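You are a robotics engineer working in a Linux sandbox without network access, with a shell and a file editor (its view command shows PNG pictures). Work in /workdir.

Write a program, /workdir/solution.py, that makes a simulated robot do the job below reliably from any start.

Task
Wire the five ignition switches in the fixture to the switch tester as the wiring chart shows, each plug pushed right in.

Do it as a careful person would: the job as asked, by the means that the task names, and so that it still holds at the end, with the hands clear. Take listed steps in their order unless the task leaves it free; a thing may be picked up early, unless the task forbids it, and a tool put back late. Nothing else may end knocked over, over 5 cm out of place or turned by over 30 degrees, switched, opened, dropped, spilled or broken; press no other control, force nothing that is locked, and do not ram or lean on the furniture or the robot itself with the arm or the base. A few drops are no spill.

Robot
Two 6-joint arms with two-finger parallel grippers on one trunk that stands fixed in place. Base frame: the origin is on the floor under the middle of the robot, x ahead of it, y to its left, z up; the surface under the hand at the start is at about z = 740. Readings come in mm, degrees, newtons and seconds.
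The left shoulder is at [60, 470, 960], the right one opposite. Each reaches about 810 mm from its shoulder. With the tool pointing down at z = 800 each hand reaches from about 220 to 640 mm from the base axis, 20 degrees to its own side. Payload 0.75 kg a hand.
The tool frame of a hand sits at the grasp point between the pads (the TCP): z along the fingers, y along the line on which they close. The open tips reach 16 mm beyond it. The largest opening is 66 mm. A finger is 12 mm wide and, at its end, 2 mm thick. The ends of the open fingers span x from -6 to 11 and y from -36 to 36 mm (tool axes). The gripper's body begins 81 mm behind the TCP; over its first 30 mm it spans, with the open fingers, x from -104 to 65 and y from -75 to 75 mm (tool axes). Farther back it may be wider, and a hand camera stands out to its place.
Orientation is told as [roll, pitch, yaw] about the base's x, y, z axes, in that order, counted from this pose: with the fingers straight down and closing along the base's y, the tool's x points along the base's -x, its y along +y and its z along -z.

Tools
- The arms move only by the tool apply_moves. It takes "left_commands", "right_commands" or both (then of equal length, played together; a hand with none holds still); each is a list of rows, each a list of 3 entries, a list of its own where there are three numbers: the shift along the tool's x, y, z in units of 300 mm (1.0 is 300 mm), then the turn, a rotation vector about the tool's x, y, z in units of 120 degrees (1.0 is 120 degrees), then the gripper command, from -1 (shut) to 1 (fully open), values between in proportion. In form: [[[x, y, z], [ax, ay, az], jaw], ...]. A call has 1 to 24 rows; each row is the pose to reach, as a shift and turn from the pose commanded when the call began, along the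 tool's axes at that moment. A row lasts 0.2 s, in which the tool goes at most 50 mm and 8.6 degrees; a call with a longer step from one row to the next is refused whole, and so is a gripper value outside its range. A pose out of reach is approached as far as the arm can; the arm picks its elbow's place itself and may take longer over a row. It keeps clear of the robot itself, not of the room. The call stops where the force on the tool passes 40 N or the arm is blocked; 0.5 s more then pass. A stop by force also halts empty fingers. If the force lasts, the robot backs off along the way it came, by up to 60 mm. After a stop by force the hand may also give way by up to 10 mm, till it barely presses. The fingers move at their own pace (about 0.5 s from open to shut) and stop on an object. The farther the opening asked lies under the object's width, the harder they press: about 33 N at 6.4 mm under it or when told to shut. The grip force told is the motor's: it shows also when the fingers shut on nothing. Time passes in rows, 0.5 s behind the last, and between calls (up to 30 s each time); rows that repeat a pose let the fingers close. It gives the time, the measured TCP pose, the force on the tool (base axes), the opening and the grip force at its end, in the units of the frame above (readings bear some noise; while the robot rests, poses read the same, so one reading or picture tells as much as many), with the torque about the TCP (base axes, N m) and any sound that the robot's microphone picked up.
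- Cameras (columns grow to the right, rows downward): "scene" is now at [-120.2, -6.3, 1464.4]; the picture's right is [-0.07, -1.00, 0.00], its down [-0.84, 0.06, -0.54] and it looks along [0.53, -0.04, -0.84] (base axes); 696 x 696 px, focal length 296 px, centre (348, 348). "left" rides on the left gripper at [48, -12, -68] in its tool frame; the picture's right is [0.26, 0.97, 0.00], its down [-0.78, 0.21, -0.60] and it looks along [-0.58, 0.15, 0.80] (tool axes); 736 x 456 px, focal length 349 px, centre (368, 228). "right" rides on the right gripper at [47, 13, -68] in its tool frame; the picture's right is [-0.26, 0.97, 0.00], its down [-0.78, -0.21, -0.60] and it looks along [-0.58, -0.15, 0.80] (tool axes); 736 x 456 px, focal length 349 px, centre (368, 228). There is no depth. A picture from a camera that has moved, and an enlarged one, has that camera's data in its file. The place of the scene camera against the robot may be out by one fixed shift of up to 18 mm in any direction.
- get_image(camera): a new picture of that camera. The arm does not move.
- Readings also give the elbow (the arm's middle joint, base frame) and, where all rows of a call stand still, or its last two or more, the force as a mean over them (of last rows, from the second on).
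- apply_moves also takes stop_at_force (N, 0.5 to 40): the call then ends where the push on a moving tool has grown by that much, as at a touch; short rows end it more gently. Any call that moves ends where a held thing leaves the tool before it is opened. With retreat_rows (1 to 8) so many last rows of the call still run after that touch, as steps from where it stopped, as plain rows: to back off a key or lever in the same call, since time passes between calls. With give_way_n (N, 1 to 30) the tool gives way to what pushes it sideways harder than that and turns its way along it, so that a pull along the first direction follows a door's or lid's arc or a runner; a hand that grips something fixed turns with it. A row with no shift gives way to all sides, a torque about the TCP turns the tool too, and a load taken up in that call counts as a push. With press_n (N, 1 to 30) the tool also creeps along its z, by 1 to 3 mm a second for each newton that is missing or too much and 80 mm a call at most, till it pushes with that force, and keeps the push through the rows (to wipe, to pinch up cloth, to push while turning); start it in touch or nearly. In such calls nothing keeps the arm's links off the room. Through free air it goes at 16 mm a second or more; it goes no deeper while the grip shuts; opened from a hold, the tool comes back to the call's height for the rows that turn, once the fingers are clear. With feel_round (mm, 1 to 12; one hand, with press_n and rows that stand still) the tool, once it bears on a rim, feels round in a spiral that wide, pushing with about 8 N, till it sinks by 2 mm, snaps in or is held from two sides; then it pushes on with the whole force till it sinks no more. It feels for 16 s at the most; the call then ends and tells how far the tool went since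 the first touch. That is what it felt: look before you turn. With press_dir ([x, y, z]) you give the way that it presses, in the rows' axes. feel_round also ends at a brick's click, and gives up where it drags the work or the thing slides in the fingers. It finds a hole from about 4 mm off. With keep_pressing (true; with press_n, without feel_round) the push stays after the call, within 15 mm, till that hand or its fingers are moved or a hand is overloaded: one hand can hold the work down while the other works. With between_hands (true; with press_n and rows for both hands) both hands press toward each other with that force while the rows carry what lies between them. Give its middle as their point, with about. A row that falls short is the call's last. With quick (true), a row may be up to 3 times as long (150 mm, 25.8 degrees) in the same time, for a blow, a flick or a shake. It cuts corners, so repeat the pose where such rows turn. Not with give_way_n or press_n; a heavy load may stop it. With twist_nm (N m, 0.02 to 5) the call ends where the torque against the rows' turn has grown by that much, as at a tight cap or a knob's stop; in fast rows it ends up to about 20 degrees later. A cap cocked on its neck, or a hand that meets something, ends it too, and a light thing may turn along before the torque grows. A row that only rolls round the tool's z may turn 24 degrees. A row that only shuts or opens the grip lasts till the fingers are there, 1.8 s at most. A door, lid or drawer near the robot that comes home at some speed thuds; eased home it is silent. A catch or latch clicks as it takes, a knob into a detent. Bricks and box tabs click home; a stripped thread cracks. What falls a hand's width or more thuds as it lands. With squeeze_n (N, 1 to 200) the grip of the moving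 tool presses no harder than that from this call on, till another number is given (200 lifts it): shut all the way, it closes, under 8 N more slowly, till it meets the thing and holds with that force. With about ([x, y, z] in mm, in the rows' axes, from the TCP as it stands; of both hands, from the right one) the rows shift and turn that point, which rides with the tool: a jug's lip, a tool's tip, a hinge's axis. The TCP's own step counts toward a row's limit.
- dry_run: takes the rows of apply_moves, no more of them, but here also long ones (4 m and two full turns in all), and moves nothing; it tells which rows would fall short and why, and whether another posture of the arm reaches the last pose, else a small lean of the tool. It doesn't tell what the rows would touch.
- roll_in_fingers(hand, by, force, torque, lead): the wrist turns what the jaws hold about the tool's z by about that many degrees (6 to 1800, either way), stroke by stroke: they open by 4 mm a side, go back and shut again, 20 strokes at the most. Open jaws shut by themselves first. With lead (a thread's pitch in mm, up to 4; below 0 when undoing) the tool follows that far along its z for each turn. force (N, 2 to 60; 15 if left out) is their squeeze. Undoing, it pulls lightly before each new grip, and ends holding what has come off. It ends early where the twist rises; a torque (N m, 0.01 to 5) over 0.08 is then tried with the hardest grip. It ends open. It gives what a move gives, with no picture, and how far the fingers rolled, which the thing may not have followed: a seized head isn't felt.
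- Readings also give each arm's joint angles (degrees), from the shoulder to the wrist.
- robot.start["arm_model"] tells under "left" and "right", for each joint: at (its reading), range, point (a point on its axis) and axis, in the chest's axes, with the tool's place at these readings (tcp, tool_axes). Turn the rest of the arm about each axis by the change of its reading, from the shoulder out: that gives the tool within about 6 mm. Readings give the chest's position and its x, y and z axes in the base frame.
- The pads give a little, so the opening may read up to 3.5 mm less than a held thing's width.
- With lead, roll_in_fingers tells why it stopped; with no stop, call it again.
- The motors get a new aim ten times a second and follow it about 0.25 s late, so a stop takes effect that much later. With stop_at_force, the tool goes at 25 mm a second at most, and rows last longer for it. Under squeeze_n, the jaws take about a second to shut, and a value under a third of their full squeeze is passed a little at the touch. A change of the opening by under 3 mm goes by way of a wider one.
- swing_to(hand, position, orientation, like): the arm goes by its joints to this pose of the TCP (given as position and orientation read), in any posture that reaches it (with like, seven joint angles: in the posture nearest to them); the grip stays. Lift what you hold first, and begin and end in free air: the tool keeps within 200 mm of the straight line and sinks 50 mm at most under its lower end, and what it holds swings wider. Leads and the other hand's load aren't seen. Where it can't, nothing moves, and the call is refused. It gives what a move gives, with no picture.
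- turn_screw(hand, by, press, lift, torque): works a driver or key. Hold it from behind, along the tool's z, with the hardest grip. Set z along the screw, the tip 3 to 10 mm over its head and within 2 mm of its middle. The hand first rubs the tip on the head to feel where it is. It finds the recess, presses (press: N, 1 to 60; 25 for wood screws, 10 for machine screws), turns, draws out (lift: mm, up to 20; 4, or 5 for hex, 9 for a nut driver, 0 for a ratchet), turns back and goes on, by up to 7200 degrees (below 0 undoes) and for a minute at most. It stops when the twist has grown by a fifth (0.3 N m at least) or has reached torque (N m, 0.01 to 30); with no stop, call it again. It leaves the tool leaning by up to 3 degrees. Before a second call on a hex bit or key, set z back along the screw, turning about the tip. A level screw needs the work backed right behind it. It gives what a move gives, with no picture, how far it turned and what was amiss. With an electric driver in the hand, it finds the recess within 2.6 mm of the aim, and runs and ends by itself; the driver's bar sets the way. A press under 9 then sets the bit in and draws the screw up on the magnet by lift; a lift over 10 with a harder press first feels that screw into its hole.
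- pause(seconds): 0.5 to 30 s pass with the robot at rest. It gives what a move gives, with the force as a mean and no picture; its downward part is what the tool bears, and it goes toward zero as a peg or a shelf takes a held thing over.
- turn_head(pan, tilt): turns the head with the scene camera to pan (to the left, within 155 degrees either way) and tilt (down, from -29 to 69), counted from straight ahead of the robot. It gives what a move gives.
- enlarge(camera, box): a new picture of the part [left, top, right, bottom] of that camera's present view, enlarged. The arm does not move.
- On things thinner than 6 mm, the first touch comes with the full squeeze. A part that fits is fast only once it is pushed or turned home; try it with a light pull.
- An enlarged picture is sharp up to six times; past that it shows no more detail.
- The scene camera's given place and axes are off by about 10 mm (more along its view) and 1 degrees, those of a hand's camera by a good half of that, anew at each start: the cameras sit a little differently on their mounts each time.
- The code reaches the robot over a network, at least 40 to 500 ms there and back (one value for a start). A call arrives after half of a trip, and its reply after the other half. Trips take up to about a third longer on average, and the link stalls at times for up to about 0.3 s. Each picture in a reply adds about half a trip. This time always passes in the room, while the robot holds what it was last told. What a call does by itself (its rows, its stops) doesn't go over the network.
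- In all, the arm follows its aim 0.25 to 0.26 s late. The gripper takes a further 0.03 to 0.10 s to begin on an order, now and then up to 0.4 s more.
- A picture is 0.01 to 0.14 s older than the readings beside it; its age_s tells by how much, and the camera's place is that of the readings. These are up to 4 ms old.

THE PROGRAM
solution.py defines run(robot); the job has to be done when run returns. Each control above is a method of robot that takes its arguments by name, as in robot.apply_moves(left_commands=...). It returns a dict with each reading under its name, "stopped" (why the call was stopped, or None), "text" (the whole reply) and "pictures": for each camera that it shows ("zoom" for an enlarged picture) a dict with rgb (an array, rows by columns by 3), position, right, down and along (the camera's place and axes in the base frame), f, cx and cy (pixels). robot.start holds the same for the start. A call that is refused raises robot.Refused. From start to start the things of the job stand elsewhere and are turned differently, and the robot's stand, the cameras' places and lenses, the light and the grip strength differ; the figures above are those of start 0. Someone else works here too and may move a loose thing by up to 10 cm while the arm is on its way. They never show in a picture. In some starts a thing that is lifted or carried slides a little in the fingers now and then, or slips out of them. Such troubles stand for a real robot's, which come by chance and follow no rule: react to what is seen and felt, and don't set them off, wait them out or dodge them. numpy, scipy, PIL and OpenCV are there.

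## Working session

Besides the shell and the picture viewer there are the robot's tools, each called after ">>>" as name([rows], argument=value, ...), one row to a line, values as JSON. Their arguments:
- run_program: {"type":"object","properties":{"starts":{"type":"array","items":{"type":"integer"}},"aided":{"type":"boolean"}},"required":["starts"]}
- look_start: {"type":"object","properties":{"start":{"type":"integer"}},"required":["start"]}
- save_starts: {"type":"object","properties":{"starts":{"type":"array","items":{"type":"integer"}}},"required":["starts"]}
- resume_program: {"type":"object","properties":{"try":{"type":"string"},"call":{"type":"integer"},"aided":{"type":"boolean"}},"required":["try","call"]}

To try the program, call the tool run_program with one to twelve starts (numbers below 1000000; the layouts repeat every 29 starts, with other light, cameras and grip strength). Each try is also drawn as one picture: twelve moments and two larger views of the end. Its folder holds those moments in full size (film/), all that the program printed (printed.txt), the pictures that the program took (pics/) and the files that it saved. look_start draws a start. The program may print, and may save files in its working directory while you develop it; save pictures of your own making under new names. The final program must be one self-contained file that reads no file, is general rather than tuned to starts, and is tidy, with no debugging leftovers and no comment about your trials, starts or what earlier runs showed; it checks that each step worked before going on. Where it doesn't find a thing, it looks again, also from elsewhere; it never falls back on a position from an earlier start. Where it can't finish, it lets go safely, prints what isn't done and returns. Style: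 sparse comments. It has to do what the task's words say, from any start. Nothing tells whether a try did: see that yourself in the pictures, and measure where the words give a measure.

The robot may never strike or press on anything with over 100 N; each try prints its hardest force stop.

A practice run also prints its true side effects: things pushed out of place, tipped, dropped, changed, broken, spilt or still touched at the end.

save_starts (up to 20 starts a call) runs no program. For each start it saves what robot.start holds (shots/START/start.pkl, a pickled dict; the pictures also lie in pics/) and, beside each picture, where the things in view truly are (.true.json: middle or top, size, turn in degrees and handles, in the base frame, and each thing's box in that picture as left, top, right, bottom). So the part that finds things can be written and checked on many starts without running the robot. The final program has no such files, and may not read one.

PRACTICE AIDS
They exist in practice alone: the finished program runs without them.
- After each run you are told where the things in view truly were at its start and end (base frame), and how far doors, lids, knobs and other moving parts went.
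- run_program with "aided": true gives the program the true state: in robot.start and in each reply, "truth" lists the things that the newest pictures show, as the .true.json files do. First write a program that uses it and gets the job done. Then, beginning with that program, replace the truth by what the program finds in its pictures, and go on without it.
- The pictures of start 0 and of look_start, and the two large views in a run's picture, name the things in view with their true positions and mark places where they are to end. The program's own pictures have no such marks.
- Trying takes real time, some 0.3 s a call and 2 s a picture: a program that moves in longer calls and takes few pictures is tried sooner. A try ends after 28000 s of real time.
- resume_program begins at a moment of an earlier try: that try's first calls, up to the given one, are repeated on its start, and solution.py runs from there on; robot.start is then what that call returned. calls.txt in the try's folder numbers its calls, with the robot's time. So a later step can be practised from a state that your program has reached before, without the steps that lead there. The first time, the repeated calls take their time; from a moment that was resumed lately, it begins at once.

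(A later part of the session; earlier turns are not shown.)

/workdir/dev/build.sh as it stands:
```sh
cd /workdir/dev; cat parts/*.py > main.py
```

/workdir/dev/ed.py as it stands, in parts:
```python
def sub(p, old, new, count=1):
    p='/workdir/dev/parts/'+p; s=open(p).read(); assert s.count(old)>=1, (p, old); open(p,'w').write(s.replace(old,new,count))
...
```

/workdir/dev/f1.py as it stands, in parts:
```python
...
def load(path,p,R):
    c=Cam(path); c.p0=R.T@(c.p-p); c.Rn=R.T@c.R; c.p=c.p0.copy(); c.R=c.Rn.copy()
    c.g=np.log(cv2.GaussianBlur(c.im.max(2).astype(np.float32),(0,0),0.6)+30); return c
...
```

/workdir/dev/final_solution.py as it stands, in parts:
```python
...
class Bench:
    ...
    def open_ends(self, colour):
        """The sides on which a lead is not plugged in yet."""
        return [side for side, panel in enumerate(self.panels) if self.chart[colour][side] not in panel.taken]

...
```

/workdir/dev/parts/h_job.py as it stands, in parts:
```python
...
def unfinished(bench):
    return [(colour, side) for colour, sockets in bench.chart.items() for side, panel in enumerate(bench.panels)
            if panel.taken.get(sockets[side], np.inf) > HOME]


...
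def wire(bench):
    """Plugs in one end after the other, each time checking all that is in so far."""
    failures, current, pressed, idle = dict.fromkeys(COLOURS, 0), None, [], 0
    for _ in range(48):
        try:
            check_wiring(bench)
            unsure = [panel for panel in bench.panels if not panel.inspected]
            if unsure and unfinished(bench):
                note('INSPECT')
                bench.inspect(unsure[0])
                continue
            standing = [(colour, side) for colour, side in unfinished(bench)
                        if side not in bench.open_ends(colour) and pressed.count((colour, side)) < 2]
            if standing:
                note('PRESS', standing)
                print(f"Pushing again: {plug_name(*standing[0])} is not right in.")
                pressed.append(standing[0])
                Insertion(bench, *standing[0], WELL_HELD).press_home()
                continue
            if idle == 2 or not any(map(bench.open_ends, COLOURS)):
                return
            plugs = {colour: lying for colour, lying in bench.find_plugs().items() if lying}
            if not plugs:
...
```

```bash
cd /workdir && cat dev/parts/a_base.py dev/parts/e_arm.py; cat dev/wrapper.py; cat dev/sum.sh
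```

```text
"""Wires the five switches to the tester as the chart shows, one plug at a time."""
import heapq
import itertools
import sys  #DEBUG

import cv2
import numpy as np
from numpy.linalg import inv, norm
from scipy import ndimage
from scipy.optimize import least_squares, linear_sum_assignment
from scipy.spatial.transform import Rotation

TABLE = 740.0
OPEN = 66.0
X, Y, Z = np.eye(3)
DOWN = np.diag([-1.0, 1.0, -1.0])

# Plug frame: origin in the middle of the body, x toward the pin, z up.
BODY = np.array([13.0, 6.4, 6.4])
ROUNDING = 2.0
PIN_TIP = 23.0
LYING = TABLE + BODY[2]

# Panel frame: origin at the middle socket, x into the box, y to the left, z up.
SOCKET_Z = 780.0
SOCKETS = np.array([[0.0, y, 0.0] for y in (100, 50, 0, -50, -100)])
RING, DISC, DISC_OFFSET = 3.6, 8.97, np.array([0.26, 0.0, 1.9])

# log(red/green) and log(blue/green), relative to the bench top.
COLOURS = {"red": (1.15, 0.03), "yellow": (0.33, -1.3), "green": (-0.7, -0.42),
           "blue": (-0.35, 0.7), "white": (0.13, 0.11)}


class Trouble(Exception):
    """A step did not work out and has to be tried afresh."""


# ---------------------------------------------------------------- geometry

def turn(degrees):
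    return cv2.Rodrigues(np.radians(np.array(degrees, float)))[0]


def angles(rotation):
    return Rotation.from_matrix(rotation).as_rotvec(degrees=True)


def pose(point=(0, 0, 0), rotation=np.eye(3)):
    result = np.eye(4)
    result[:3, :3], result[:3, 3] = rotation, point
    return result


def place(frame, points):
    return np.asarray(points, float) @ frame[:3, :3].T + frame[:3, 3]


def shifted(frame, shift):
    return pose(shift) @ frame


def angle_between(first, second):
    return norm(angles(first[:3, :3].T @ second[:3, :3]))


def heading(frame):
    return np.degrees(np.arctan2(frame[1, 0], frame[0, 0]))


def unit(vectors):
    return vectors / np.maximum(norm(vectors, axis=-1, keepdims=True), 1e-9)


def ramp(value, low, high):
    return np.clip((value - low) / (high - low), 0, 1)


def grid(*axes):
    return np.stack(np.meshgrid(*axes, indexing="ij"), -1).reshape(-1, len(axes)).astype(float)


def in_fingers(points, gap, slack):
    """Tells which points of the tool frame lie in a finger: its tapered end or its round base."""
    x, up = points[..., 0], 16 - points[..., 2]
    side = np.abs(points[..., 1]) - gap / 2
    end = ((up > -slack) & (side < 2.5 + 0.43 * np.clip(up, 0, 48) + slack)
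           & (x > -1.4 - 0.36 * up - slack) & (x < 8.3 + 0.2 * up + slack))
    base = (np.hypot(x - 17, np.minimum(up - 62, 0)) < 8 + slack) & (side < 24 + slack)
    return (end | base) & (side > 0.1 * np.clip(up, 0, 50))


# ---------------------------------------------------------------- arms

JOINTS = [0, 1, 3, 4, 5, 6]
# A joint moves only once its command is this many degrees past the middle of its dead band.
FRICTION = np.array([0.28, 0.78, 0.3, 0.2, 0.2, 0.28])
SAG = np.array([0.0, -0.3, 0.0, 0.0, 0.0, 0.0])
STIFFNESS = np.array([1.5, 6.5, 5.5, 0.7, 1.3, 0.3])  # N m for each degree
TILT = 27.0


def tool_rotation(yaw=0.0, tilt=TILT, lean=0.0):
    """Fingers down, tilted toward the heading yaw, and leant about that heading."""
    return turn(yaw * Z) @ turn(lean * X) @ turn(-tilt * Y) @ DOWN


class Arm:
    """One arm. Its poses are true ones: the readings plus a bias for each joint and a local offset."""

    def __init__(self, robot, side):
        self.robot, self.side = robot, side
        self.sign = 1 if side == "left" else -1
        start, model = robot.start, robot.start["arm_model"][side]
        chest = pose(start["chest position"], Rotation.from_matrix(np.array(start["chest axes"]).T).as_matrix())
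        self.zero, self.range = np.array(model["at"])[JOINTS], np.array(model["range"])[JOINTS]
        self.axes = unit(np.array(model["axis"])[JOINTS]) @ chest[:3, :3].T
        self.pivots = place(chest, np.array(model["point"])[JOINTS])
        self.rest = chest @ pose(model["tcp"], Rotation.from_matrix(np.array(model["tool_axes"]).T).as_matrix())
        self.bias, self.offset = np.zeros(6), np.zeros(3)
        self.opening = OPEN
        self.sounds, self.parked = [], False
        self.best_aim = np.array([0.0, 0.5])  # aside and up from where a socket is seen
        self.take_readings(start)
        self.aim = self.joints.copy()
        self.picture = start["pictures"][side]
        self.mount = inv(self.reading) @ camera_pose(self.picture)
        self.tint = bench_tint(self.picture)

    def forward(self, joints):
        """The tool's pose, and the Jacobian (mm and degrees for each degree)."""
        frame, axes, pivots = np.eye(4), [], []
        for axis, pivot, angle in zip(self.axes, self.pivots, joints - self.zero):
            axes.append(frame[:3, :3] @ axis)
            pivots.append(place(frame, pivot))
            rotation = turn(axis * angle)
            frame = frame @ pose(pivot - rotation @ pivot, rotation)
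        frame = frame @ self.rest
        return frame, np.r_[np.radians(np.cross(axes, frame[:3, 3] - np.array(pivots))).T, np.array(axes).T]

    def inverse(self, goal, joints):
        """Joint angles near the given ones for a pose; None where there are none."""
        weight = np.array([1, 1, 1, 3.0, 3, 3])
        for _ in range(40):
            frame, jacobian = self.forward(joints)
            error = np.r_[goal[:3, 3] - frame[:3, 3], angles(goal[:3, :3] @ frame[:3, :3].T)] * weight
            if norm(error) < 0.01:
                return joints
            jacobian = jacobian * weight[:, None]
            step = np.linalg.solve(jacobian.T @ jacobian + 1e-3 * np.eye(6), jacobian.T @ error)
            joints = joints + step * min(1.0, 20 / np.abs(step).max())
        return None

    def solve(self, goal):
        """Joint angles for a true pose, with the elbow up and the wrist bent down; None if out of reach."""
        goal = shifted(goal, -self.offset)
        reach = goal[:3, 3] - 200 * goal[:3, 2] - self.pivots[1]
        waist = -self.sign * np.degrees(np.arctan2(reach[1], reach[0]))
        seed = np.array([waist, 30, 90, 0, 60, 0.0])
        seed[5] = -angles(self.forward(seed)[0][:3, :3].T @ goal[:3, :3]) @ self.rest[:3, :3].T @ -self.axes[5]
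        joints = self.inverse(goal, seed)
        if joints is None:
            return None
        joints = (joints - self.bias + 140) % 360 - 140
        return joints if joints[4] > 0 else None

    def room_to_spare(self, goal):
        """Degrees between a pose and a joint limit, a straight wrist or elbow, or a roll that would wind up a lead."""
        joints = self.solve(goal)
        if joints is None:
            return -99.0
        low, high = self.range.T
        return min(*(joints - low), *(high - joints), joints[2] - 20, joints[4] - 14, joints[5] + 100)

    @property
    def tool(self):
        return shifted(self.forward(self.joints + self.bias)[0], self.offset)

    def locate(self, seen, known):
        """Takes note that a point seen in the tool frame lies at a known place."""
        self.offset = self.offset + known - place(self.tool, seen)

    def take_readings(self, reply):
        side = self.side
        rotation = Rotation.from_euler("xyz", reply[side + "_orientation"], degrees=True).as_matrix() @ DOWN
        self.reading = pose(reply[side + "_position"], rotation)
        rounded = np.array(reply[side + "_joint angles"])[JOINTS]
        exact = self.inverse(self.reading, rounded)
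        self.joints = rounded if exact is None else exact
        self.gap = reply[side + "_finger_gap"]
        self.force = np.array(reply[side + "_contact_force"])
        self.sounds += [line for line in reply["text"].splitlines() if line.startswith("heard")]

    def heard(self, sound):
        return any(sound in line for line in self.sounds)

    def rows(self, aims):
        back = inv(self.forward(self.aim)[0])
        steps = [back @ self.forward(aim)[0] for aim in aims]
        jaw = float(np.clip(2 * self.opening / OPEN - 1, -1, 1))
        return {self.side + "_commands": [[(step[:3, 3] / 300).tolist(), (angles(step[:3, :3]) / 120).tolist(), jaw]
                                          for step in steps]}

    def reaches(self, *goals):
        """Asks whether poses, given with a little to spare, are within reach and clear of the robot itself."""
        aims = [self.solve(shifted(goal, [-9, 0, -10])) for goal in goals]
        if any(aim is None for aim in aims):
            return False
        text = self.robot.dry_run(**self.rows(aims))["text"]
        if 'short' in text: note('  dry', text[:130])
        return "fall short" not in text

    def play(self, aims, opening=None):
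        """Commands a series of joint aims. Opening is in mm; 0 grips."""
        self.opening = self.opening if opening is None else opening
        self.parked = False
        aims = np.clip(aims, self.range[:, 0] + 1, self.range[:, 1] - 1)
        frames = [self.forward(aim)[0] for aim in [self.aim, *aims]]
        steps = [inv(a) @ b for a, b in zip(frames, frames[1:])]
        counts = [int(max(norm(step[:3, 3]) / 47, norm(angles(step[:3, :3])) / 8.2)) + 1 for step in steps]
        aims = [a + (b - a) * (k + 1) / count for a, b, count in zip([self.aim, *aims], aims, counts)
                for k in range(count)]
        for first in range(0, len(aims), 24):
            part = aims[first:first + 24]
            try:
                reply = self.robot.apply_moves(**self.rows(part))
            except self.robot.Refused as refusal:
                raise Trouble(f"a move of the {self.side} arm was refused: {refusal}")
            self.take_readings(reply)
            self.aim = part[-1]
            if reply["stopped"] or "out of reach" in reply["text"]:
                self.aim = self.joints.copy()
                raise Trouble(f"the {self.side} arm was stopped: {reply['stopped'] or 'out of reach'}")

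    def path(self, start, goal, pace):
        """Joint angles that take the TCP straight from one set of them to another."""
        first, last = self.forward(start)[0], self.forward(goal)[0]
        count = int(np.ceil(max(norm(last[:3, 3] - first[:3, 3]) / pace, 0.01,
                                angle_between(first, last) / 7.5, abs(goal[5] - start[5]) / 9)))
        path = []
        for part in np.arange(1, count + 1) / count:
            blend = start + part * (goal - start)
            wanted = pose(first[:3, 3] + part * (last[:3, 3] - first[:3, 3]), self.forward(blend)[0][:3, :3])
            joints = self.inverse(wanted, blend)
            path.append(blend if joints is None or np.abs(joints - blend).max() > 25 else joints)
        return path

    def move(self, *goals, opening=None, pace=35.0, hold=1, free=True):
        """Goes through poses, leading each joint by what its friction will hold back.

        Where the move ends in free air, the joints' lag also shows how the command has drifted.
        """
        path = [self.joints]
        for goal in goals:
            joints = self.solve(goal)
            if joints is None:
                raise Trouble(f"the {self.side} arm can't reach that far")
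            path += self.path(path[-1], joints, pace)
        at, lead, aims = self.joints, self.aim - self.joints - SAG, []
        for joints in path[1:]:
            goes = np.abs(joints - at) > 0.07
            lead = np.where(goes, np.sign(joints - at) * FRICTION, lead)
            at = np.where(goes, joints, at)
            aims.append(joints + SAG + lead)
        self.play(aims + aims[-1:] * hold, opening)
        if free:
            lag = self.aim - self.joints - SAG
            slid = np.ptp(path, axis=0) > 0.4
            self.aim = self.aim + 0.5 * (np.where(slid, lead, lag.clip(-FRICTION, FRICTION)) - lag)

    def press(self, goal, force):
        """Bears with a force on what is at a pose, by winding each soft joint up for its share."""
        joints = self.solve(goal)
        if joints is None:
            raise Trouble(f"the {self.side} arm can't reach that far")
        jacobian = self.forward(joints)[1]
        lead = np.sign(np.linalg.solve(jacobian, np.r_[force, 0, 0, 0])) * FRICTION
        aim = joints + SAG + lead + np.degrees(force @ jacobian[:3]) / 1000 / STIFFNESS
        self.play([self.aim + part * (aim - self.aim) for part in (0.33, 0.67, 1, 1)])

    def relax(self):
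        """Takes the push off whatever the hand bears on."""
        aim = self.joints + SAG + 0.5 * (self.aim - self.joints - SAG).clip(-FRICTION, FRICTION)
        self.play([(self.aim + aim) / 2, aim, aim])

    def set_opening(self, opening):
        self.play([self.aim] * 3, opening)

    def look(self, around=None, half_height=0):
        """A picture from the hand; enlarged round a point of the tool frame if one is given."""
        if around is None:
            picture = self.robot.get_image(camera=self.side)["pictures"][self.side]
        else:
            whole = self.picture
            size = np.array(whole["rgb"].shape[1::-1])
            local = place(inv(self.mount), around)
            half = size / size[1] * half_height
            middle = np.clip([whole["cx"], whole["cy"]] + whole["f"] * local[:2] / local[2], half, size - half)
            box = np.r_[middle - half, middle + half].round().astype(int).tolist()
            picture = self.robot.enlarge(camera=self.side, box=box)["pictures"]["zoom"]
        return View(picture, self.mount, self.tint, self.gap)

    def calibrate(self):
        """Finds how the camera sits on its mount from where the open fingers show, and parks the arm."""
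        fits = [find_fingers(View(self.picture, self.mount, self.tint))]
        for x, y in ((300, 150), (300, 300), (360, 220)):
            if fits[-1][1] < 0.8:
                self.move(pose([x, y * self.sign, 900], tool_rotation(0, -10)), opening=OPEN)
                fits.append(find_fingers(self.look()))
        fingers, share = max(fits, key=lambda fit: fit[1])
        note('fingers', [round(fit[1], 2) for fit in fits], (inv(fingers) @ self.mount)[:3, 3])
        if share < 0.5:
            raise Trouble(f"the {self.side} camera does not show the fingers")
        self.mount = inv(fingers) @ self.mount
        self.park()

    def park(self):
        self.offset = np.zeros(3)
        self.move(pose([325, 430 * self.sign, 1000], tool_rotation(0, 10)), pace=45, hold=0)
        self.parked = True


import sys; sys.path.insert(0,'/workdir/dev')
import hooks, traceback
import main as M
def run(robot):
    sys.stdout=open('log.txt','w')
    try: M.run(hooks.Spy(robot))
    except Exception: traceback.print_exc(file=sys.stdout)
    hooks.save(); sys.stdout.close(); sys.stdout=sys.__stdout__
#!/bin/sh
# usage: sum.sh RUN   -> short digest of each start
for d in /workdir/runs/$1_*; do
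  echo "== $(basename $d): picks $(grep -c ' grasp ' $d/log.txt) aims $(grep -c ' enter ' $d/log.txt) snaps $(grep -c ' more ' $d/log.txt)"
  grep -E "missing|because|PRESS|BURIED|TROUBLE|END|NOTH|!!|Error|File|put down|DRAG|done" $d/log.txt | cut -c1-${2:-130} | head -${3:-25}
  grep depth $d/log.txt | tail -10 | sed -E 's/.*depth ([a-z]{1})[a-z]* [0-9.]+ [0-9]+ \[ *([-0-9.]+) .*\[ *[-0-9.]+ +([-0-9.]+) +([-0-9.]+) *\]/\1 \2 (\3,\4)/' | tr '\n' ' '; echo
done
```

View /workdir/runs/032_start1023/film.png

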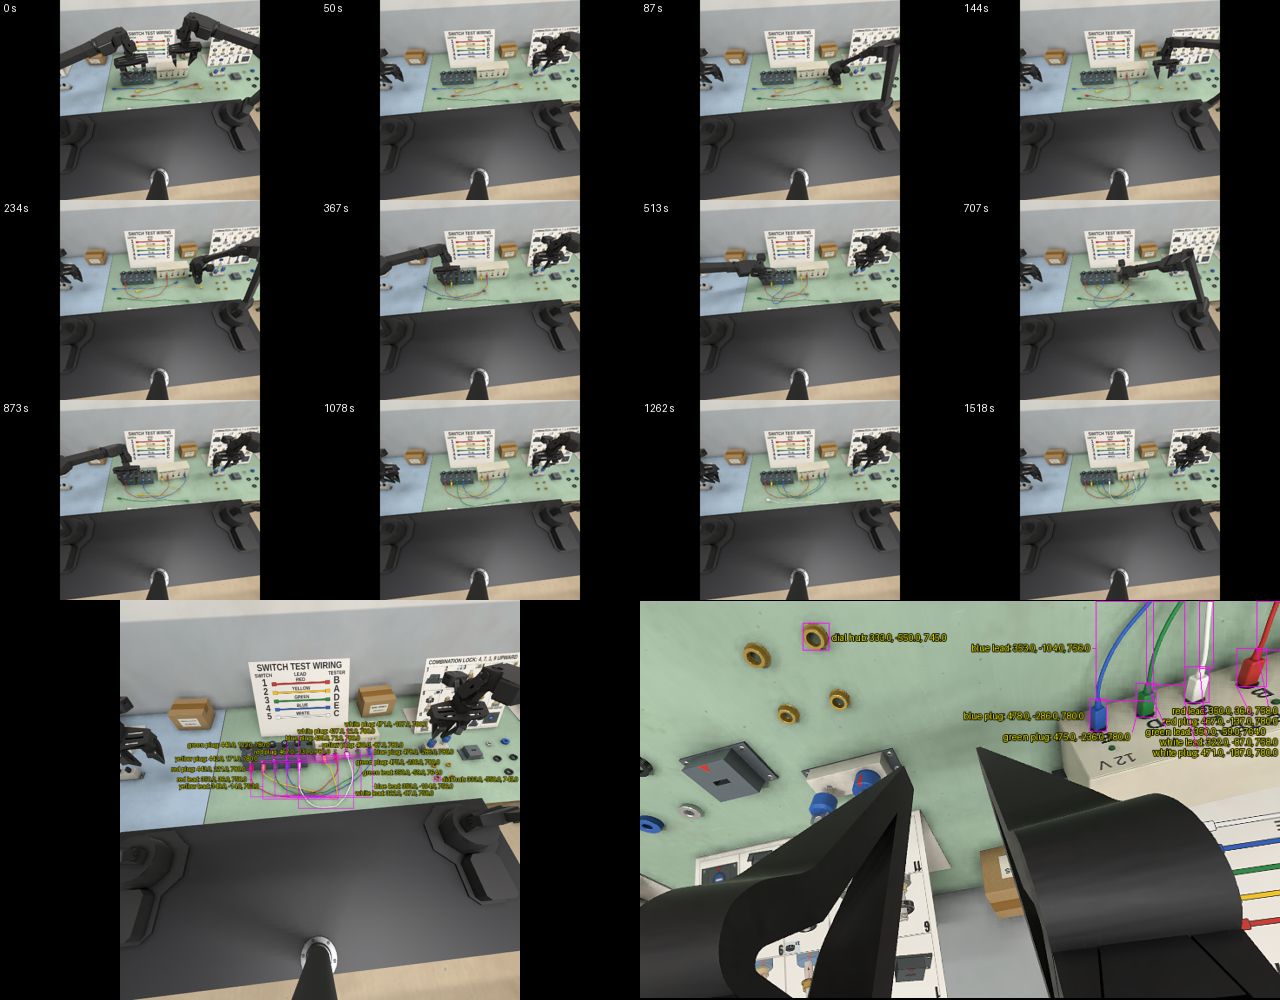

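```bash
cd /workdir; ls runs/032_start1023/pics | wc -l; ls runs/032_start1023/pics | head -40; head -30 runs/032_start1023/calls.txt | cut -c1-150
```

```text
682
000_left.json
000_left.png
000_right.json
000_right.png
000_scene.json
000_scene.png
004_zoom.json
004_zoom.png
005_zoom.json
005_zoom.png
006_zoom.json
006_zoom.png
007_zoom.json
007_zoom.png
008_zoom.json
008_zoom.png
009_zoom.json
009_zoom.png
010_zoom.json
010_zoom.png
011_zoom.json
011_zoom.png
014_left.json
014_left.png
017_left.json
017_left.png
020_left.json
020_left.png
025_zoom.json
025_zoom.png
026_zoom.json
026_zoom.png
029_right.json
029_right.png
031_right.json
031_right.png
034_right.json
034_right.png
038_zoom.json
038_zoom.png
1 2.8 s apply_moves
2 5.2 s apply_moves
3 5.5 s enlarge
4 6.3 s enlarge
5 7.0 s enlarge
6 7.7 s enlarge
7 8.3 s enlarge
8 8.9 s enlarge
9 9.7 s enlarge
10 10.5 s enlarge
11 14.1 s apply_moves
12 14.5 s get_image
13 17.9 s apply_moves
14 18.2 s get_image
15 23.5 s apply_moves
16 23.9 s get_image
17 26.8 s apply_moves
18 28.8 s apply_moves
19 31.7 s apply_moves
20 32.1 s enlarge
21 32.9 s enlarge
22 36.4 s apply_moves
23 36.7 s get_image
24 40.5 s apply_moves
25 40.9 s get_image
26 44.5 s apply_moves
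27 44.8 s get_image
28 47.3 s apply_moves
29 49.6 s apply_moves
30 50.0 s enlarge
```

```bash
cd /workdir/dev && python3 - <<'EOF'
from ed import *
sub('h_job.py', """            standing = [(colour, side) for colour, side in unfinished(bench)
                        if side not in bench.open_ends(colour) and pressed.count((colour, side)) < 2]
            if standing:
""", """            standing = [(colour, side) for colour, side in unfinished(bench) if side not in bench.open_ends(colour)]
            pressed = [end for end in pressed if end in standing]
            standing = [end for end in standing if pressed.count(end) < 3]
            if standing:
""")
sub('h_job.py', "for _ in range(48):", "for _ in range(60):")
EOF
cd /workdir && sh dev/build.sh && python3 dev/final.py && cp dev/final_solution.py dev/solution_033.py && cp dev/wrapper.py solution.py
```

```text
undefined {'hold'}
unused set()
1685 lines; long: []
```

>>> run_program(starts=[1023,1052,1081,1110])

```text
start 1023: the program ran to its end; ended at 926 s after 623 calls; force stops 0; side effects: none; picture: runs/033_start1023/film.png
truly, at the start (base frame, mm): red lead middle [361.0, -107.0, 744.0]; red plug middle [339.0, 163.0, 746.0], turned 67.0 degrees; red plug middle [402.0, -376.0, 746.0], turned -93.0 degrees; yellow lead middle [392.0, -140.0, 744.0]; yellow plug middle [382.0, 127.0, 747.0], turned -81.0 degrees; yellow plug middle [363.0, -406.0, 746.0], turned 1.0 degrees; green lead middle [288.0, 6.0, 743.0]; green plug middle [328.0, 275.0, 746.0], turned -154.0 degrees; green plug middle [248.0, -263.0, 746.0], turned -78.0 degrees; blue lead middle [414.0, 57.0, 744.0]; blue plug middle [428.0, 327.0, 746.0], turned -73.0 degrees; blue plug middle [441.0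, -209.0, 747.0], turned -67.0 degrees; white lead middle [224.0, -82.0, 743.0]; white plug middle [226.0, 190.0, 746.0], turned -144.0 degrees; white plug middle [221.0, -354.0, 746.0], turned -50.0 degrees; switch fixture middle [498.0, 120.0, 797.0], turned -92.0 degrees
truly, at the end (base frame, mm): red lead middle [355.0, 36.0, 755.0]; red plug middle [443.0, 221.0, 780.0], turned 75.0 degrees; red plug middle [480.0, -130.0, 780.0], turned 145.0 degrees; yellow lead middle [397.0, -27.0, 764.0]; yellow plug middle [441.0, 170.0, 780.0], turned 92.0 degrees; yellow plug middle [480.0, -80.0, 780.0], turned 95.0 degrees; green lead middle [351.0, -55.0, 756.0]; green plug middle [440.0, 122.0, 780.0], turned 4.0 degrees; green plug middle [480.0, -230.0, 780.0], turned 151.0 degrees; blue lead middle [381.0, -72.0, 765.0]; blue plug middle [438.0, 72.0, 780.0], turned 42.0 degrees; blue plug middle [480.0, -279.0, 780.0], turned -93.0 degrees; white lead middle [325.0, -81.0, 757.0]; white plug middle [436.0, 22.0, 780.0], turned -19.0 degrees; white plug middle [480.0, -180.0, 779.0], turned 159.0 degrees; dial hub middle [333.0, -550.0, 745.0], turned -90.0 degrees

start 1052: the program ran to its end; ended at 1075 s after 866 calls; force stops 0; side effects: none; picture: runs/033_start1052/film.png
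truly, at the start (base frame, mm): red lead middle [361.0, -107.0, 744.0]; red plug middle [339.0, 163.0, 746.0], turned 67.0 degrees; red plug middle [402.0, -376.0, 746.0], turned -93.0 degrees; yellow lead middle [392.0, -139.0, 744.0]; yellow plug middle [382.0, 127.0, 747.0], turned -81.0 degrees; yellow plug middle [363.0, -406.0, 746.0], turned 1.0 degrees; green lead middle [288.0, 6.0, 743.0]; green plug middle [328.0, 275.0, 746.0], turned -153.0 degrees; green plug middle [248.0, -263.0, 746.0], turned -78.0 degrees; blue lead middle [414.0, 57.0, 744.0]; blue plug middle [428.0, 327.0, 746.0], turned 44.0 degrees; blue plug middle [441.0, -209.0, 747.0], turned -67.0 degrees; white lead middle [224.0, -82.0, 743.0]; white plug middle [226.0, 190.0, 746.0], turned -144.0 degrees; white plug middle [221.0, -354.0, 746.0], turned -50.0 degrees; switch fixture middle [498.0, 120.0, 797.0], turned -92.0 degrees
truly, at the end (base frame, mm): red lead middle [359.0, 32.0, 755.0]; red plug middle [443.0, 222.0, 780.0], turned 83.0 degrees; red plug middle [481.0, -130.0, 780.0], turned 133.0 degrees; yellow lead middle [393.0, -23.0, 762.0]; yellow plug middle [441.0, 171.0, 780.0], turned 92.0 degrees; yellow plug middle [481.0, -80.0, 780.0], turned 96.0 degrees; green lead middle [352.0, -54.0, 755.0]; green plug middle [440.0, 122.0, 780.0], turned 73.0 degrees; green plug middle [481.0, -230.0, 780.0], turned 141.0 degrees; blue lead middle [378.0, -72.0, 763.0]; blue plug middle [438.0, 72.0, 780.0], turned 19.0 degrees; blue plug middle [481.0, -280.0, 780.0], turned 90.0 degrees; white lead middle [327.0, -80.0, 756.0]; white plug middle [436.0, 22.0, 780.0], turned 41.0 degrees; white plug middle [481.0, -180.0, 780.0], turned -170.0 degrees; dial hub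 middle [333.0, -550.0, 745.0], turned -90.0 degrees

start 1081: the program ran to its end; ended at 614 s after 508 calls; force stops 0; side effects: none; picture: runs/033_start1081/film.png
truly, at the start (base frame, mm): red lead middle [361.0, -107.0, 744.0]; red plug middle [339.0, 163.0, 746.0], turned 67.0 degrees; red plug middle [402.0, -376.0, 746.0], turned -93.0 degrees; yellow lead middle [392.0, -139.0, 744.0]; yellow plug middle [382.0, 127.0, 747.0], turned -81.0 degrees; yellow plug middle [363.0, -406.0, 746.0], turned 1.0 degrees; green lead middle [288.0, 6.0, 743.0]; green plug middle [328.0, 275.0, 746.0], turned -153.0 degrees; green plug middle [248.0, -263.0, 746.0], turned -78.0 degrees; blue lead middle [414.0, 57.0, 744.0]; blue plug middle [428.0, 327.0, 746.0], turned -74.0 degrees; blue plug middle [441.0, -209.0, 747.0], turned -67.0 degrees; white lead middle [224.0, -82.0, 743.0]; white plug middle [226.0, 190.0, 746.0], turned -144.0 degrees; white plug middle [221.0, -354.0, 746.0], turned -50.0 degrees; switch tester middle [538.0, -180.0, 797.0], turned -90.0 degrees
truly, at the end (base frame, mm): red lead middle [356.0, 37.0, 755.0]; red plug middle [443.0, 222.0, 780.0], turned 5.0 degrees; red plug middle [481.0, -130.0, 780.0], turned 167.0 degrees; yellow lead middle [395.0, -25.0, 764.0]; yellow plug middle [441.0, 171.0, 780.0], turned 92.0 degrees; yellow plug middle [480.0, -80.0, 780.0], turned 136.0 degrees; green lead middle [352.0, -55.0, 756.0]; green plug middle [440.0, 122.0, 780.0], turned 6.0 degrees; green plug middle [481.0, -230.0, 779.0], turned -177.0 degrees; blue lead middle [381.0, -72.0, 765.0]; blue plug middle [438.0, 72.0, 780.0], turned 27.0 degrees; blue plug middle [480.0, -279.0, 780.0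], turned -94.0 degrees; white lead middle [326.0, -80.0, 757.0]; white plug middle [436.0, 22.0, 780.0], turned 62.0 degrees; white plug middle [481.0, -180.0, 779.0], turned 171.0 degrees; dial hub middle [333.0, -550.0, 745.0], turned -90.0 degrees

start 1110: the program ran to its end; ended at 614 s after 616 calls; force stops 0; side effects: none; picture: runs/033_start1110/film.png
truly, at the start (base frame, mm): red lead middle [361.0, -107.0, 744.0]; red plug middle [339.0, 163.0, 746.0], turned 67.0 degrees; red plug middle [402.0, -376.0, 746.0], turned -93.0 degrees; yellow lead middle [392.0, -140.0, 744.0]; yellow plug middle [382.0, 127.0, 747.0], turned -81.0 degrees; yellow plug middle [363.0, -406.0, 746.0], turned 1.0 degrees; green lead middle [288.0, 6.0, 743.0]; green plug middle [328.0, 275.0, 746.0], turned -154.0 degrees; green plug middle [248.0, -263.0, 746.0], turned -78.0 degrees; blue lead middle [414.0, 57.0, 744.0]; blue plug middle [428.0, 327.0, 746.0], turned 30.0 degrees; blue plug middle [441.0, -209.0, 747.0], turned -67.0 degrees; white lead middle [224.0, -82.0, 743.0]; white plug middle [226.0, 190.0, 746.0], turned -144.0 degrees; white plug middle [221.0, -354.0, 746.0], turned -50.0 degrees; switch fixture middle [498.0, 120.0, 797.0], turned -92.0 degrees
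truly, at the end (base frame, mm): red lead middle [359.0, 37.0, 754.0]; red plug middle [443.0, 222.0, 780.0], turned 15.0 degrees; red plug middle [481.0, -130.0, 780.0], turned 109.0 degrees; yellow lead middle [370.0, -12.0, 758.0]; yellow plug middle [442.0, 171.0, 780.0], turned 70.0 degrees; yellow plug middle [480.0, -80.0, 780.0], turned 81.0 degrees; green lead middle [350.0, -54.0, 757.0]; green plug middle [440.0, 122.0, 780.0], turned 21.0 degrees; green plug middle [481.0, -230.0, 780.0], turned 107.0 degrees; blue lead middle [358.0, -94.0, 756.0]; blue plug middle [438.0, 72.0, 780.0], turned -15.0 degrees; blue plug middle [481.0, -280.0, 780.0], turned 90.0 degrees; white lead middle [326.0, -80.0, 756.0]; white plug middle [437.0, 22.0, 780.0], turned 32.0 degrees; white plug middle [480.0, -180.0, 779.0], turned 177.0 degrees; dial hub middle [333.0, -550.0, 745.0], turned -90.0 degrees
```

```bash
cd /workdir && cp dev/solution_033.py solution.py; sh dev/sum.sh 033 130 30; grep -nE "^(red|yellow|green|blue|white) |TUG" runs/033_start1052/log.txt | cut -c1-140 | head -50; head -c 600 runs/033_start1052/log.txt
```

```text
== 033_start1023: picks 10 aims 10 snaps 10
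[22]   missing {'red': 0, 'yellow': 0, 'green': 0, 'blue': 0, 'white': 1}
[25]   missing {'red': 0, 'yellow': 0, 'green': 0, 'blue': 0, 'white': 1}
[40]   missing {'red': 0, 'yellow': 0, 'green': 0, 'blue': 0, 'white': 1}
[43]   missing {'red': 0, 'yellow': 0, 'green': 0, 'blue': 0, 'white': 1}
[58]   missing {'red': 0, 'yellow': 0, 'green': 0, 'blue': 0, 'white': 1}
[61]   missing {'red': 0, 'yellow': 0, 'green': 0, 'blue': 0, 'white': 1}
[76]   missing {'red': 0, 'yellow': 0, 'green': 0, 'blue': 0, 'white': 1}
[79]   missing {'red': 0, 'yellow': 0, 'green': 0, 'blue': 0, 'white': 1}
[94]   missing {'red': 0, 'yellow': 0, 'green': 0, 'blue': 0, 'white': 1}
[97]   missing {'red': 0, 'yellow': 0, 'green': 0, 'blue': 0, 'white': 1}
[112]   missing {'red': 0, 'yellow': 0, 'green': 0, 'blue': 0, 'white': 1}
[115]   missing {'red': 0, 'yellow': 0, 'green': 0, 'blue': 0, 'white': 1}
[120]   BURIED 0.05042016806722689
[120]   because another lead lies over the blue plug
[120] TROUBLE another lead lies over the blue plug
[124]   missing {'red': 0, 'yellow': 0, 'green': 0, 'blue': 0, 'white': 1}
[127]   missing {'red': 0, 'yellow': 0, 'green': 0, 'blue': 0, 'white': 1}
[142]   missing {'red': 0, 'yellow': 0, 'green': 0, 'blue': 0, 'white': 1}
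[145]   missing {'red': 0, 'yellow': 0, 'green': 0, 'blue': 0, 'white': 1}
[160]   missing {'red': 0, 'yellow': 0, 'green': 0, 'blue': 0, 'white': 1}
[163]   missing {'red': 0, 'yellow': 0, 'green': 0, 'blue': 0, 'white': 1}
[178]   missing {'red': 0, 'yellow': 0, 'green': 0, 'blue': 0, 'white': 1}
[181]   missing {'red': 0, 'yellow': 0, 'green': 0, 'blue': 0, 'white': 1}
[196]   missing {'red': 0, 'yellow': 0, 'green': 0, 'blue': 0, 'white': 1}
[199]   missing {'red': 0, 'yellow': 0, 'green': 0, 'blue': 0, 'white': 1}
[212] END []
r -0.1 (-2.7,0.2) y -0.4 (-1.,3.9) g -0.4 (-1.,-0.2) b -0. (-1.6,-1.1) w -0.2 (-1.9,-0.2) r -0.2 (-2.2,-0.2) y -0.1 (-1.4,0.4) g -0.6 (-0.6,-0.4) b -0.6 (-0.1,-3.7) w -0.6 (-1.9,0.6) 
== 033_start1052: picks 15 aims 11 snaps 10
[22]   missing {'red': 0, 'yellow': 0, 'green': 0, 'blue': 0, 'white': 1}
[25]   missing {'red': 0, 'yellow': 0, 'green': 0, 'blue': 0, 'white': 1}
[40]   missing {'red': 0, 'yellow': 0, 'green': 0, 'blue': 0, 'white': 1}
[43]   missing {'red': 0, 'yellow': 0, 'green': 0, 'blue': 0, 'white': 1}
[58]   missing {'red': 0, 'yellow': 0, 'green': 0, 'blue': 0, 'white': 1}
[61]   missing {'red': 0, 'yellow': 0, 'green': 0, 'blue': 0, 'white': 1}
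[78]   missing {'red': 0, 'yellow': 0, 'green': 0, 'blue': 0, 'white': 1}
[81]   missing {'red': 0, 'yellow': 0, 'green': 0, 'blue': 0, 'white': 1}
[96]   missing {'red': 0, 'yellow': 0, 'green': 0, 'blue': 1, 'white': 1}
[99]   missing {'red': 0, 'yellow': 0, 'green': 0, 'blue': 0, 'white': 1}
[114]   missing {'red': 0, 'yellow': 0, 'green': 0, 'blue': 0, 'white': 1}
[117]   missing {'red': 0, 'yellow': 0, 'green': 0, 'blue': 0, 'white': 1}
[122]   BURIED 0.5630252100840336
[122]   because another lead lies over the blue plug
[122] TROUBLE another lead lies over the blue plug
[126]   missing {'red': 0, 'yellow': 0, 'green': 0, 'blue': 0, 'white': 1}
[129]   missing {'red': 0, 'yellow': 0, 'green': 0, 'blue': 0, 'white': 1}
[134]   because the blue plug is not where it was
[134] TROUBLE the blue plug is not where it was
[138]   missing {'red': 0, 'yellow': 0, 'green': 0, 'blue': 1, 'white': 1}
[141]   missing {'red': 0, 'yellow': 0, 'green': 0, 'blue': 1, 'white': 1}
[145]   missing {'red': 0, 'yellow': 0, 'green': 0, 'blue': 1, 'white': 0}
[146]   BURIED 0.14285714285714285
[146]   because another lead lies over the blue plug
[146] TROUBLE another lead lies over the blue plug
[150]   missing {'red': 0, 'yellow': 0, 'green': 0, 'blue': 1, 'white': 1}
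[153]   missing {'red': 0, 'yellow': 0, 'green': 0, 'blue': 1, 'white': 1}
[158]   because the blue plug is not where it was
[158] TROUBLE the blue plug is not where it was
[162]   missing {'red': 0, 'yellow': 0, 'green': 0, 'blue': 1, 'white': 1}
r 0.2 (-0.9,0.) y 0.4 (-3.,3.1) g -0. (0.2,0.) b 0.4 (-2.9,-1.8) w 0.6 (-3.9,-0.4) r 0. (-0.7,-2.) y 0.3 (-1.8,-0.5) g -0.5 (0.7,-1.) b -0. (0.8,-1.1) w -0. (-2.3,0.5) 
== 033_start1081: picks 10 aims 11 snaps 10
[78]   BURIED 0.6638655462184874
[78]   because another lead lies over the blue plug
[78] TROUBLE another lead lies over the blue plug
[128]   missing {'red': 0, 'yellow': 0, 'green': 0, 'blue': 0, 'white': 1}
[131]   missing {'red': 0, 'yellow': 0, 'green': 0, 'blue': 0, 'white': 1}
[144] END []
r -0. (-1.9,0.6) y -0.2 (-0.8,3.6) g -0.3 (0.5,0.3) b 0.2 (-1.9,-0.9) w 0.2 (-1.4,-0.1) r -0.1 (-0.2,-1.2) y -0.3 (-0.7,0.7) g -0.6 (-0.7,-0.7) b -0.4 (-0.7,-3.7) w -0.4 (-2.1,0.3) 
== 033_start1110: picks 10 aims 12 snaps 10
[99] PRESS [('red', 1)]
[106]   missing {'red': 0, 'yellow': 0, 'green': 0, 'blue': 0, 'white': 1}
[109]   missing {'red': 0, 'yellow': 0, 'green': 0, 'blue': 0, 'white': 1}
[122] PRESS [('blue', 1)]
[129]   missing {'red': 0, 'yellow': 0, 'green': 0, 'blue': 0, 'white': 1}
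[132]   missing {'red': 0, 'yellow': 0, 'green': 0, 'blue': 0, 'white': 1}
[149]   missing {'red': 0, 'yellow': 0, 'green': 0, 'blue': 0, 'white': 1}
[152]   missing {'red': 0, 'yellow': 0, 'green': 0, 'blue': 0, 'white': 1}
[165] END []
r 0. (-1.7,0.2) y 0.3 (-1.7,0.8) g -0.3 (1.2,0.3) b -0. (-1.4,-0.4) w 0.5 (-3.1,-0.4) r 0. (0.3,-0.1) y 0. (-1.2,-0.8) g -0.3 (0.9,-0.6) b -0.1 (1.,-0.2) w -0.4 (-4.8,1.) 
[2] fingers [np.float64(1.0)] [ 46.8  -9.7 -61.5]
[2] fingers [np.float64(0.97)] [ 47.4  17.1 -72.2]
[9]   face 708 354 [-0.1 -0.1 -0. ] -0.0
[10]   face 805 445 [-0.  0. -0.] -0.0
[10] INSPECT
[11]   inspect 701 714 [10.2 -2.3  3.5]
[12]   inspect 566 587 [-2.8 -4.8 -0.1]
[13]   inspect 597 620 [2.4 0.7 1.5]
[14]   face 708 354 [-0.1 -0.1  0. ] 0.0
[15]   face 805 445 [-0.  0. -0.] -0.0
[15] INSPECT
[16]   inspect 796 796 [-10.    4.4  -4.2]
[17]   inspect 607 631 [ 0.   1.2 -0.2]
[18]   inspect 562 569 [0.5 0.4 0.8]
[19]   face 708 354 [-0.1 -0.2  0. ] 0.0
[20]   face 805 445 [-0.  0. -0.] -
```

```bash
cd /workdir && ls shots | tr '\n' ' ' | cut -c1-700; echo; ls shots/2000 shots/2000/pics; python3 -c "
import json,glob
for f in sorted(glob.glob('shots/2000/pics/*.true.json'))[-1:]:
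    d=json.load(open(f)); print(f,type(d))
    for t in (d if isinstance(d,list) else d.get('things',d)): print(str(t)[:230])
"; grep -n "def seat" -A6 dev/parts/d_panel.py; grep -n "class Panel" -A22 dev/parts/d_panel.py; grep -n "def read_chart" -A40 dev/parts/d_panel.py | tail -14
```

```text
0 1 10 11 12 13 14 15 16 17 18 19 2 20 2000 2001 2002 2003 2004 2005 2006 2007 2008 2009 2010 2011 2012 2013 2014 2015 2016 2017 2018 2019 2020 2021 2022 2023 2024 2025 2026 2027 2028 2029 2030 2031 2032 2033 2034 2035 2036 2037 2038 2039 2040 2041 2042 2043 2044 2045 2046 2047 2048 2049 2050 2051 2052 2053 2054 2055 2056 2057 2058 2059 2060 2061 2062 2063 2064 2065 2066 2067 2068 2069 2070 2071 2072 2073 2074 2075 2076 2077 2078 2079 21 22 23 24 25 26 27 28 29 3 30 31 32 33 34 35 36 37 38 39 4 5 58 6 7 8 9 90 

shots/2000:
pics
start.pkl

shots/2000/pics:
000_left.json
000_left.png
000_left.true.json
000_right.json
000_right.png
000_right.true.json
000_scene.json
000_scene.png
000_scene.true.json
shots/2000/pics/000_scene.true.json <class 'dict'>
{'name': 'red lead', 'centre': [300.0, -130.0, 743.0], 'corners': [[341.0, -371.0, 746.0], [357.0, 79.0, 746.0], [300.0, 45.0, 742.0], [341.0, -371.0, 746.0]], 'top_z': 747.0, 'box': [338, 382, 484, 414]}
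{'name': 'red plug', 'centre': [375.0, 89.0, 747.0], 'size': [13.0, 13.0, 46.0], 'yaw': -151.0, 'tilt': 90, 'foot_top_z': [740.0, 753.0], 'box': [332, 371, 339, 382]}
{'name': 'red plug', 'centre': [343.0, -391.0, 746.0], 'size': [13.0, 13.0, 46.0], 'yaw': -37.0, 'tilt': 90, 'foot_top_z': [740.0, 753.0], 'box': [484, 392, 499, 398]}
{'name': 'yellow lead', 'centre': [430.0, -21.0, 743.0], 'corners': [[438.0, 230.0, 750.0], [438.0, 230.0, 750.0], [424.0, -272.0, 746.0], [424.0, -272.0, 746.0]], 'top_z': 751.0, 'box': [297, 358, 447, 372]}
{'name': 'yellow plug', 'centre': [439.0, 250.0, 750.0], 'size': [13.0, 13.0, 46.0], 'yaw': 177.0, 'tilt': 90, 'foot_top_z': [744.0, 757.0], 'box': [284, 355, 297, 360]}
{'name': 'yellow plug', 'centre': [423.0, -293.0, 746.0], 'size': [13.0, 13.0, 46.0], 'yaw': 26.0, 'tilt': 90, 'foot_top_z': [740.0, 753.0], 'box': [447, 369, 461, 374]}
{'name': 'green lead', 'centre': [348.0, 23.0, 743.0], 'corners': [[363.0, -224.0, 746.0], [331.0, 271.0, 746.0], [331.0, 271.0, 746.0], [363.0, -224.0, 746.0]], 'top_z': 747.0, 'box': [277, 380, 434, 391]}
{'name': 'green plug', 'centre': [332.0, 292.0, 746.0], 'size': [13.0, 13.0, 46.0], 'yaw': -91.0, 'tilt': 90, 'foot_top_z': [740.0, 753.0], 'box': [264, 381, 277, 387]}
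{'name': 'green plug', 'centre': [360.0, -245.0, 746.0], 'size': [13.0, 13.0, 46.0], 'yaw': 13.0, 'tilt': 90, 'foot_top_z': [740.0, 753.0], 'box': [434, 384, 449, 391]}
{'name': 'blue lead', 'centre': [422.0, 80.0, 743.0], 'corners': [[441.0, 331.0, 746.0], [441.0, 331.0, 746.0], [403.0, -170.0, 746.0], [403.0, -170.0, 746.0]], 'top_z': 747.0, 'box': [268, 356, 415, 375]}
{'name': 'blue plug', 'centre': [442.0, 351.0, 746.0], 'size': [13.0, 13.0, 46.0], 'yaw': -63.0, 'tilt': 90, 'foot_top_z': [740.0, 753.0], 'box': [256, 353, 268, 358]}
{'name': 'blue plug', 'centre': [401.0, -191.0, 746.0], 'size': [13.0, 13.0, 46.0], 'yaw': -119.0, 'tilt': 90, 'foot_top_z': [740.0, 753.0], 'box': [415, 372, 430, 378]}
{'name': 'white lead', 'centre': [234.0, -95.0, 743.0], 'corners': [[244.0, -346.0, 746.0], [224.0, 155.0, 746.0], [224.0, 155.0, 746.0], [244.0, -346.0, 746.0]], 'top_z': 747.0, 'box': [308, 418, 483, 427]}
{'name': 'white plug', 'centre': [223.0, 176.0, 746.0], 'size': [13.0, 13.0, 46.0], 'yaw': -142.0, 'tilt': 90, 'foot_top_z': [740.0, 753.0], 'box': [292, 415, 308, 421]}
{'name': 'white plug', 'centre': [245.0, -367.0, 746.0], 'size': [13.0, 13.0, 46.0], 'yaw': -47.0, 'tilt': 90, 'foot_top_z': [740.0, 753.0], 'box': [483, 422, 500, 428]}
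{'name': 'switch fixture', 'centre': [527.0, 130.0, 797.0], 'size': [270.0, 90.0, 113.0], 'yaw': -86.0, 'tilt': 0, 'foot_top_z': [740.0, 853.0], 'box': [286, 317, 368, 351]}
61:    def seat(self, index, short=0.0, aside=0.0, up=0.0):
62-        """The pose of a plug that is right in a socket, or that far off it."""
63-        return self.frame @ pose(SOCKETS[index] + [0.5 - BODY[0] - short, aside, up])
64-
65-    def learn(self, view, frame):
66-        """Takes the look of the face and the outlines of its labels from a clear view."""
67-        face = sample(view.grey, view.project(place(frame, face_points(125, 32, 250, 44, 3))))
45:class Panel:
46-    """The front of the fixture or the tester: five sockets, each under its label."""
47-
48-    def __init__(self, frame):
49-        self.origin, self.moved = frame, np.eye(4)
50-        self.taken = {}  # for each socket with a plug in it, how far that plug is short of home
51-        self.inspected = False
52-        around = np.radians(np.arange(0, 360, 10))
53-        self.spokes = np.c_[0 * around, np.cos(around), np.sin(around)]
54-        self.label_edges = np.zeros((0, 3)), np.zeros((0, 3))
55-        self.labels = self.template = self.light = None
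56-
57-    @property
58-    def frame(self):
59-        return self.origin @ self.moved
60-
61-    def seat(self, index, short=0.0, aside=0.0, up=0.0):
62-        """The pose of a plug that is right in a socket, or that far off it."""
63-        return self.frame @ pose(SOCKETS[index] + [0.5 - BODY[0] - short, aside, up])
64-
65-    def learn(self, view, frame):
66-        """Takes the look of the face and the outlines of its labels from a clear view."""
67-        face = sample(view.grey, view.project(place(frame, face_points(125, 32, 250, 44, 3))))
221-    ink = chart < 0.6 * ndimage.maximum_filter(ndimage.uniform_filter(chart, 5), 41)
222-    parts, count = ndimage.label(ink)
223-    glyphs = [{}, {}]
224-    for box, index in zip(ndimage.find_objects(parts), range(1, count + 1)):
225-        height, width = (side.stop - side.start for side in box)
226-        y, x = ((side.stop + side.start) / 4 for side in box)
227-        if 36 < height < 64 and 12 < width < 70 and (12 < x < 55 or 265 < x < 308):
228-            glyphs[int(x > 160)][int(round((y - 60) / 32))] = glyph_shape(parts[box] == index)
229-    lines = sorted(glyphs[0].keys() & glyphs[1].keys())
230-    spare = [row for row in lines if row not in rows]
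231-    if len(lines) != 5 or len(spare) != 1:
232-        return None
233-
234-    sockets = []
```

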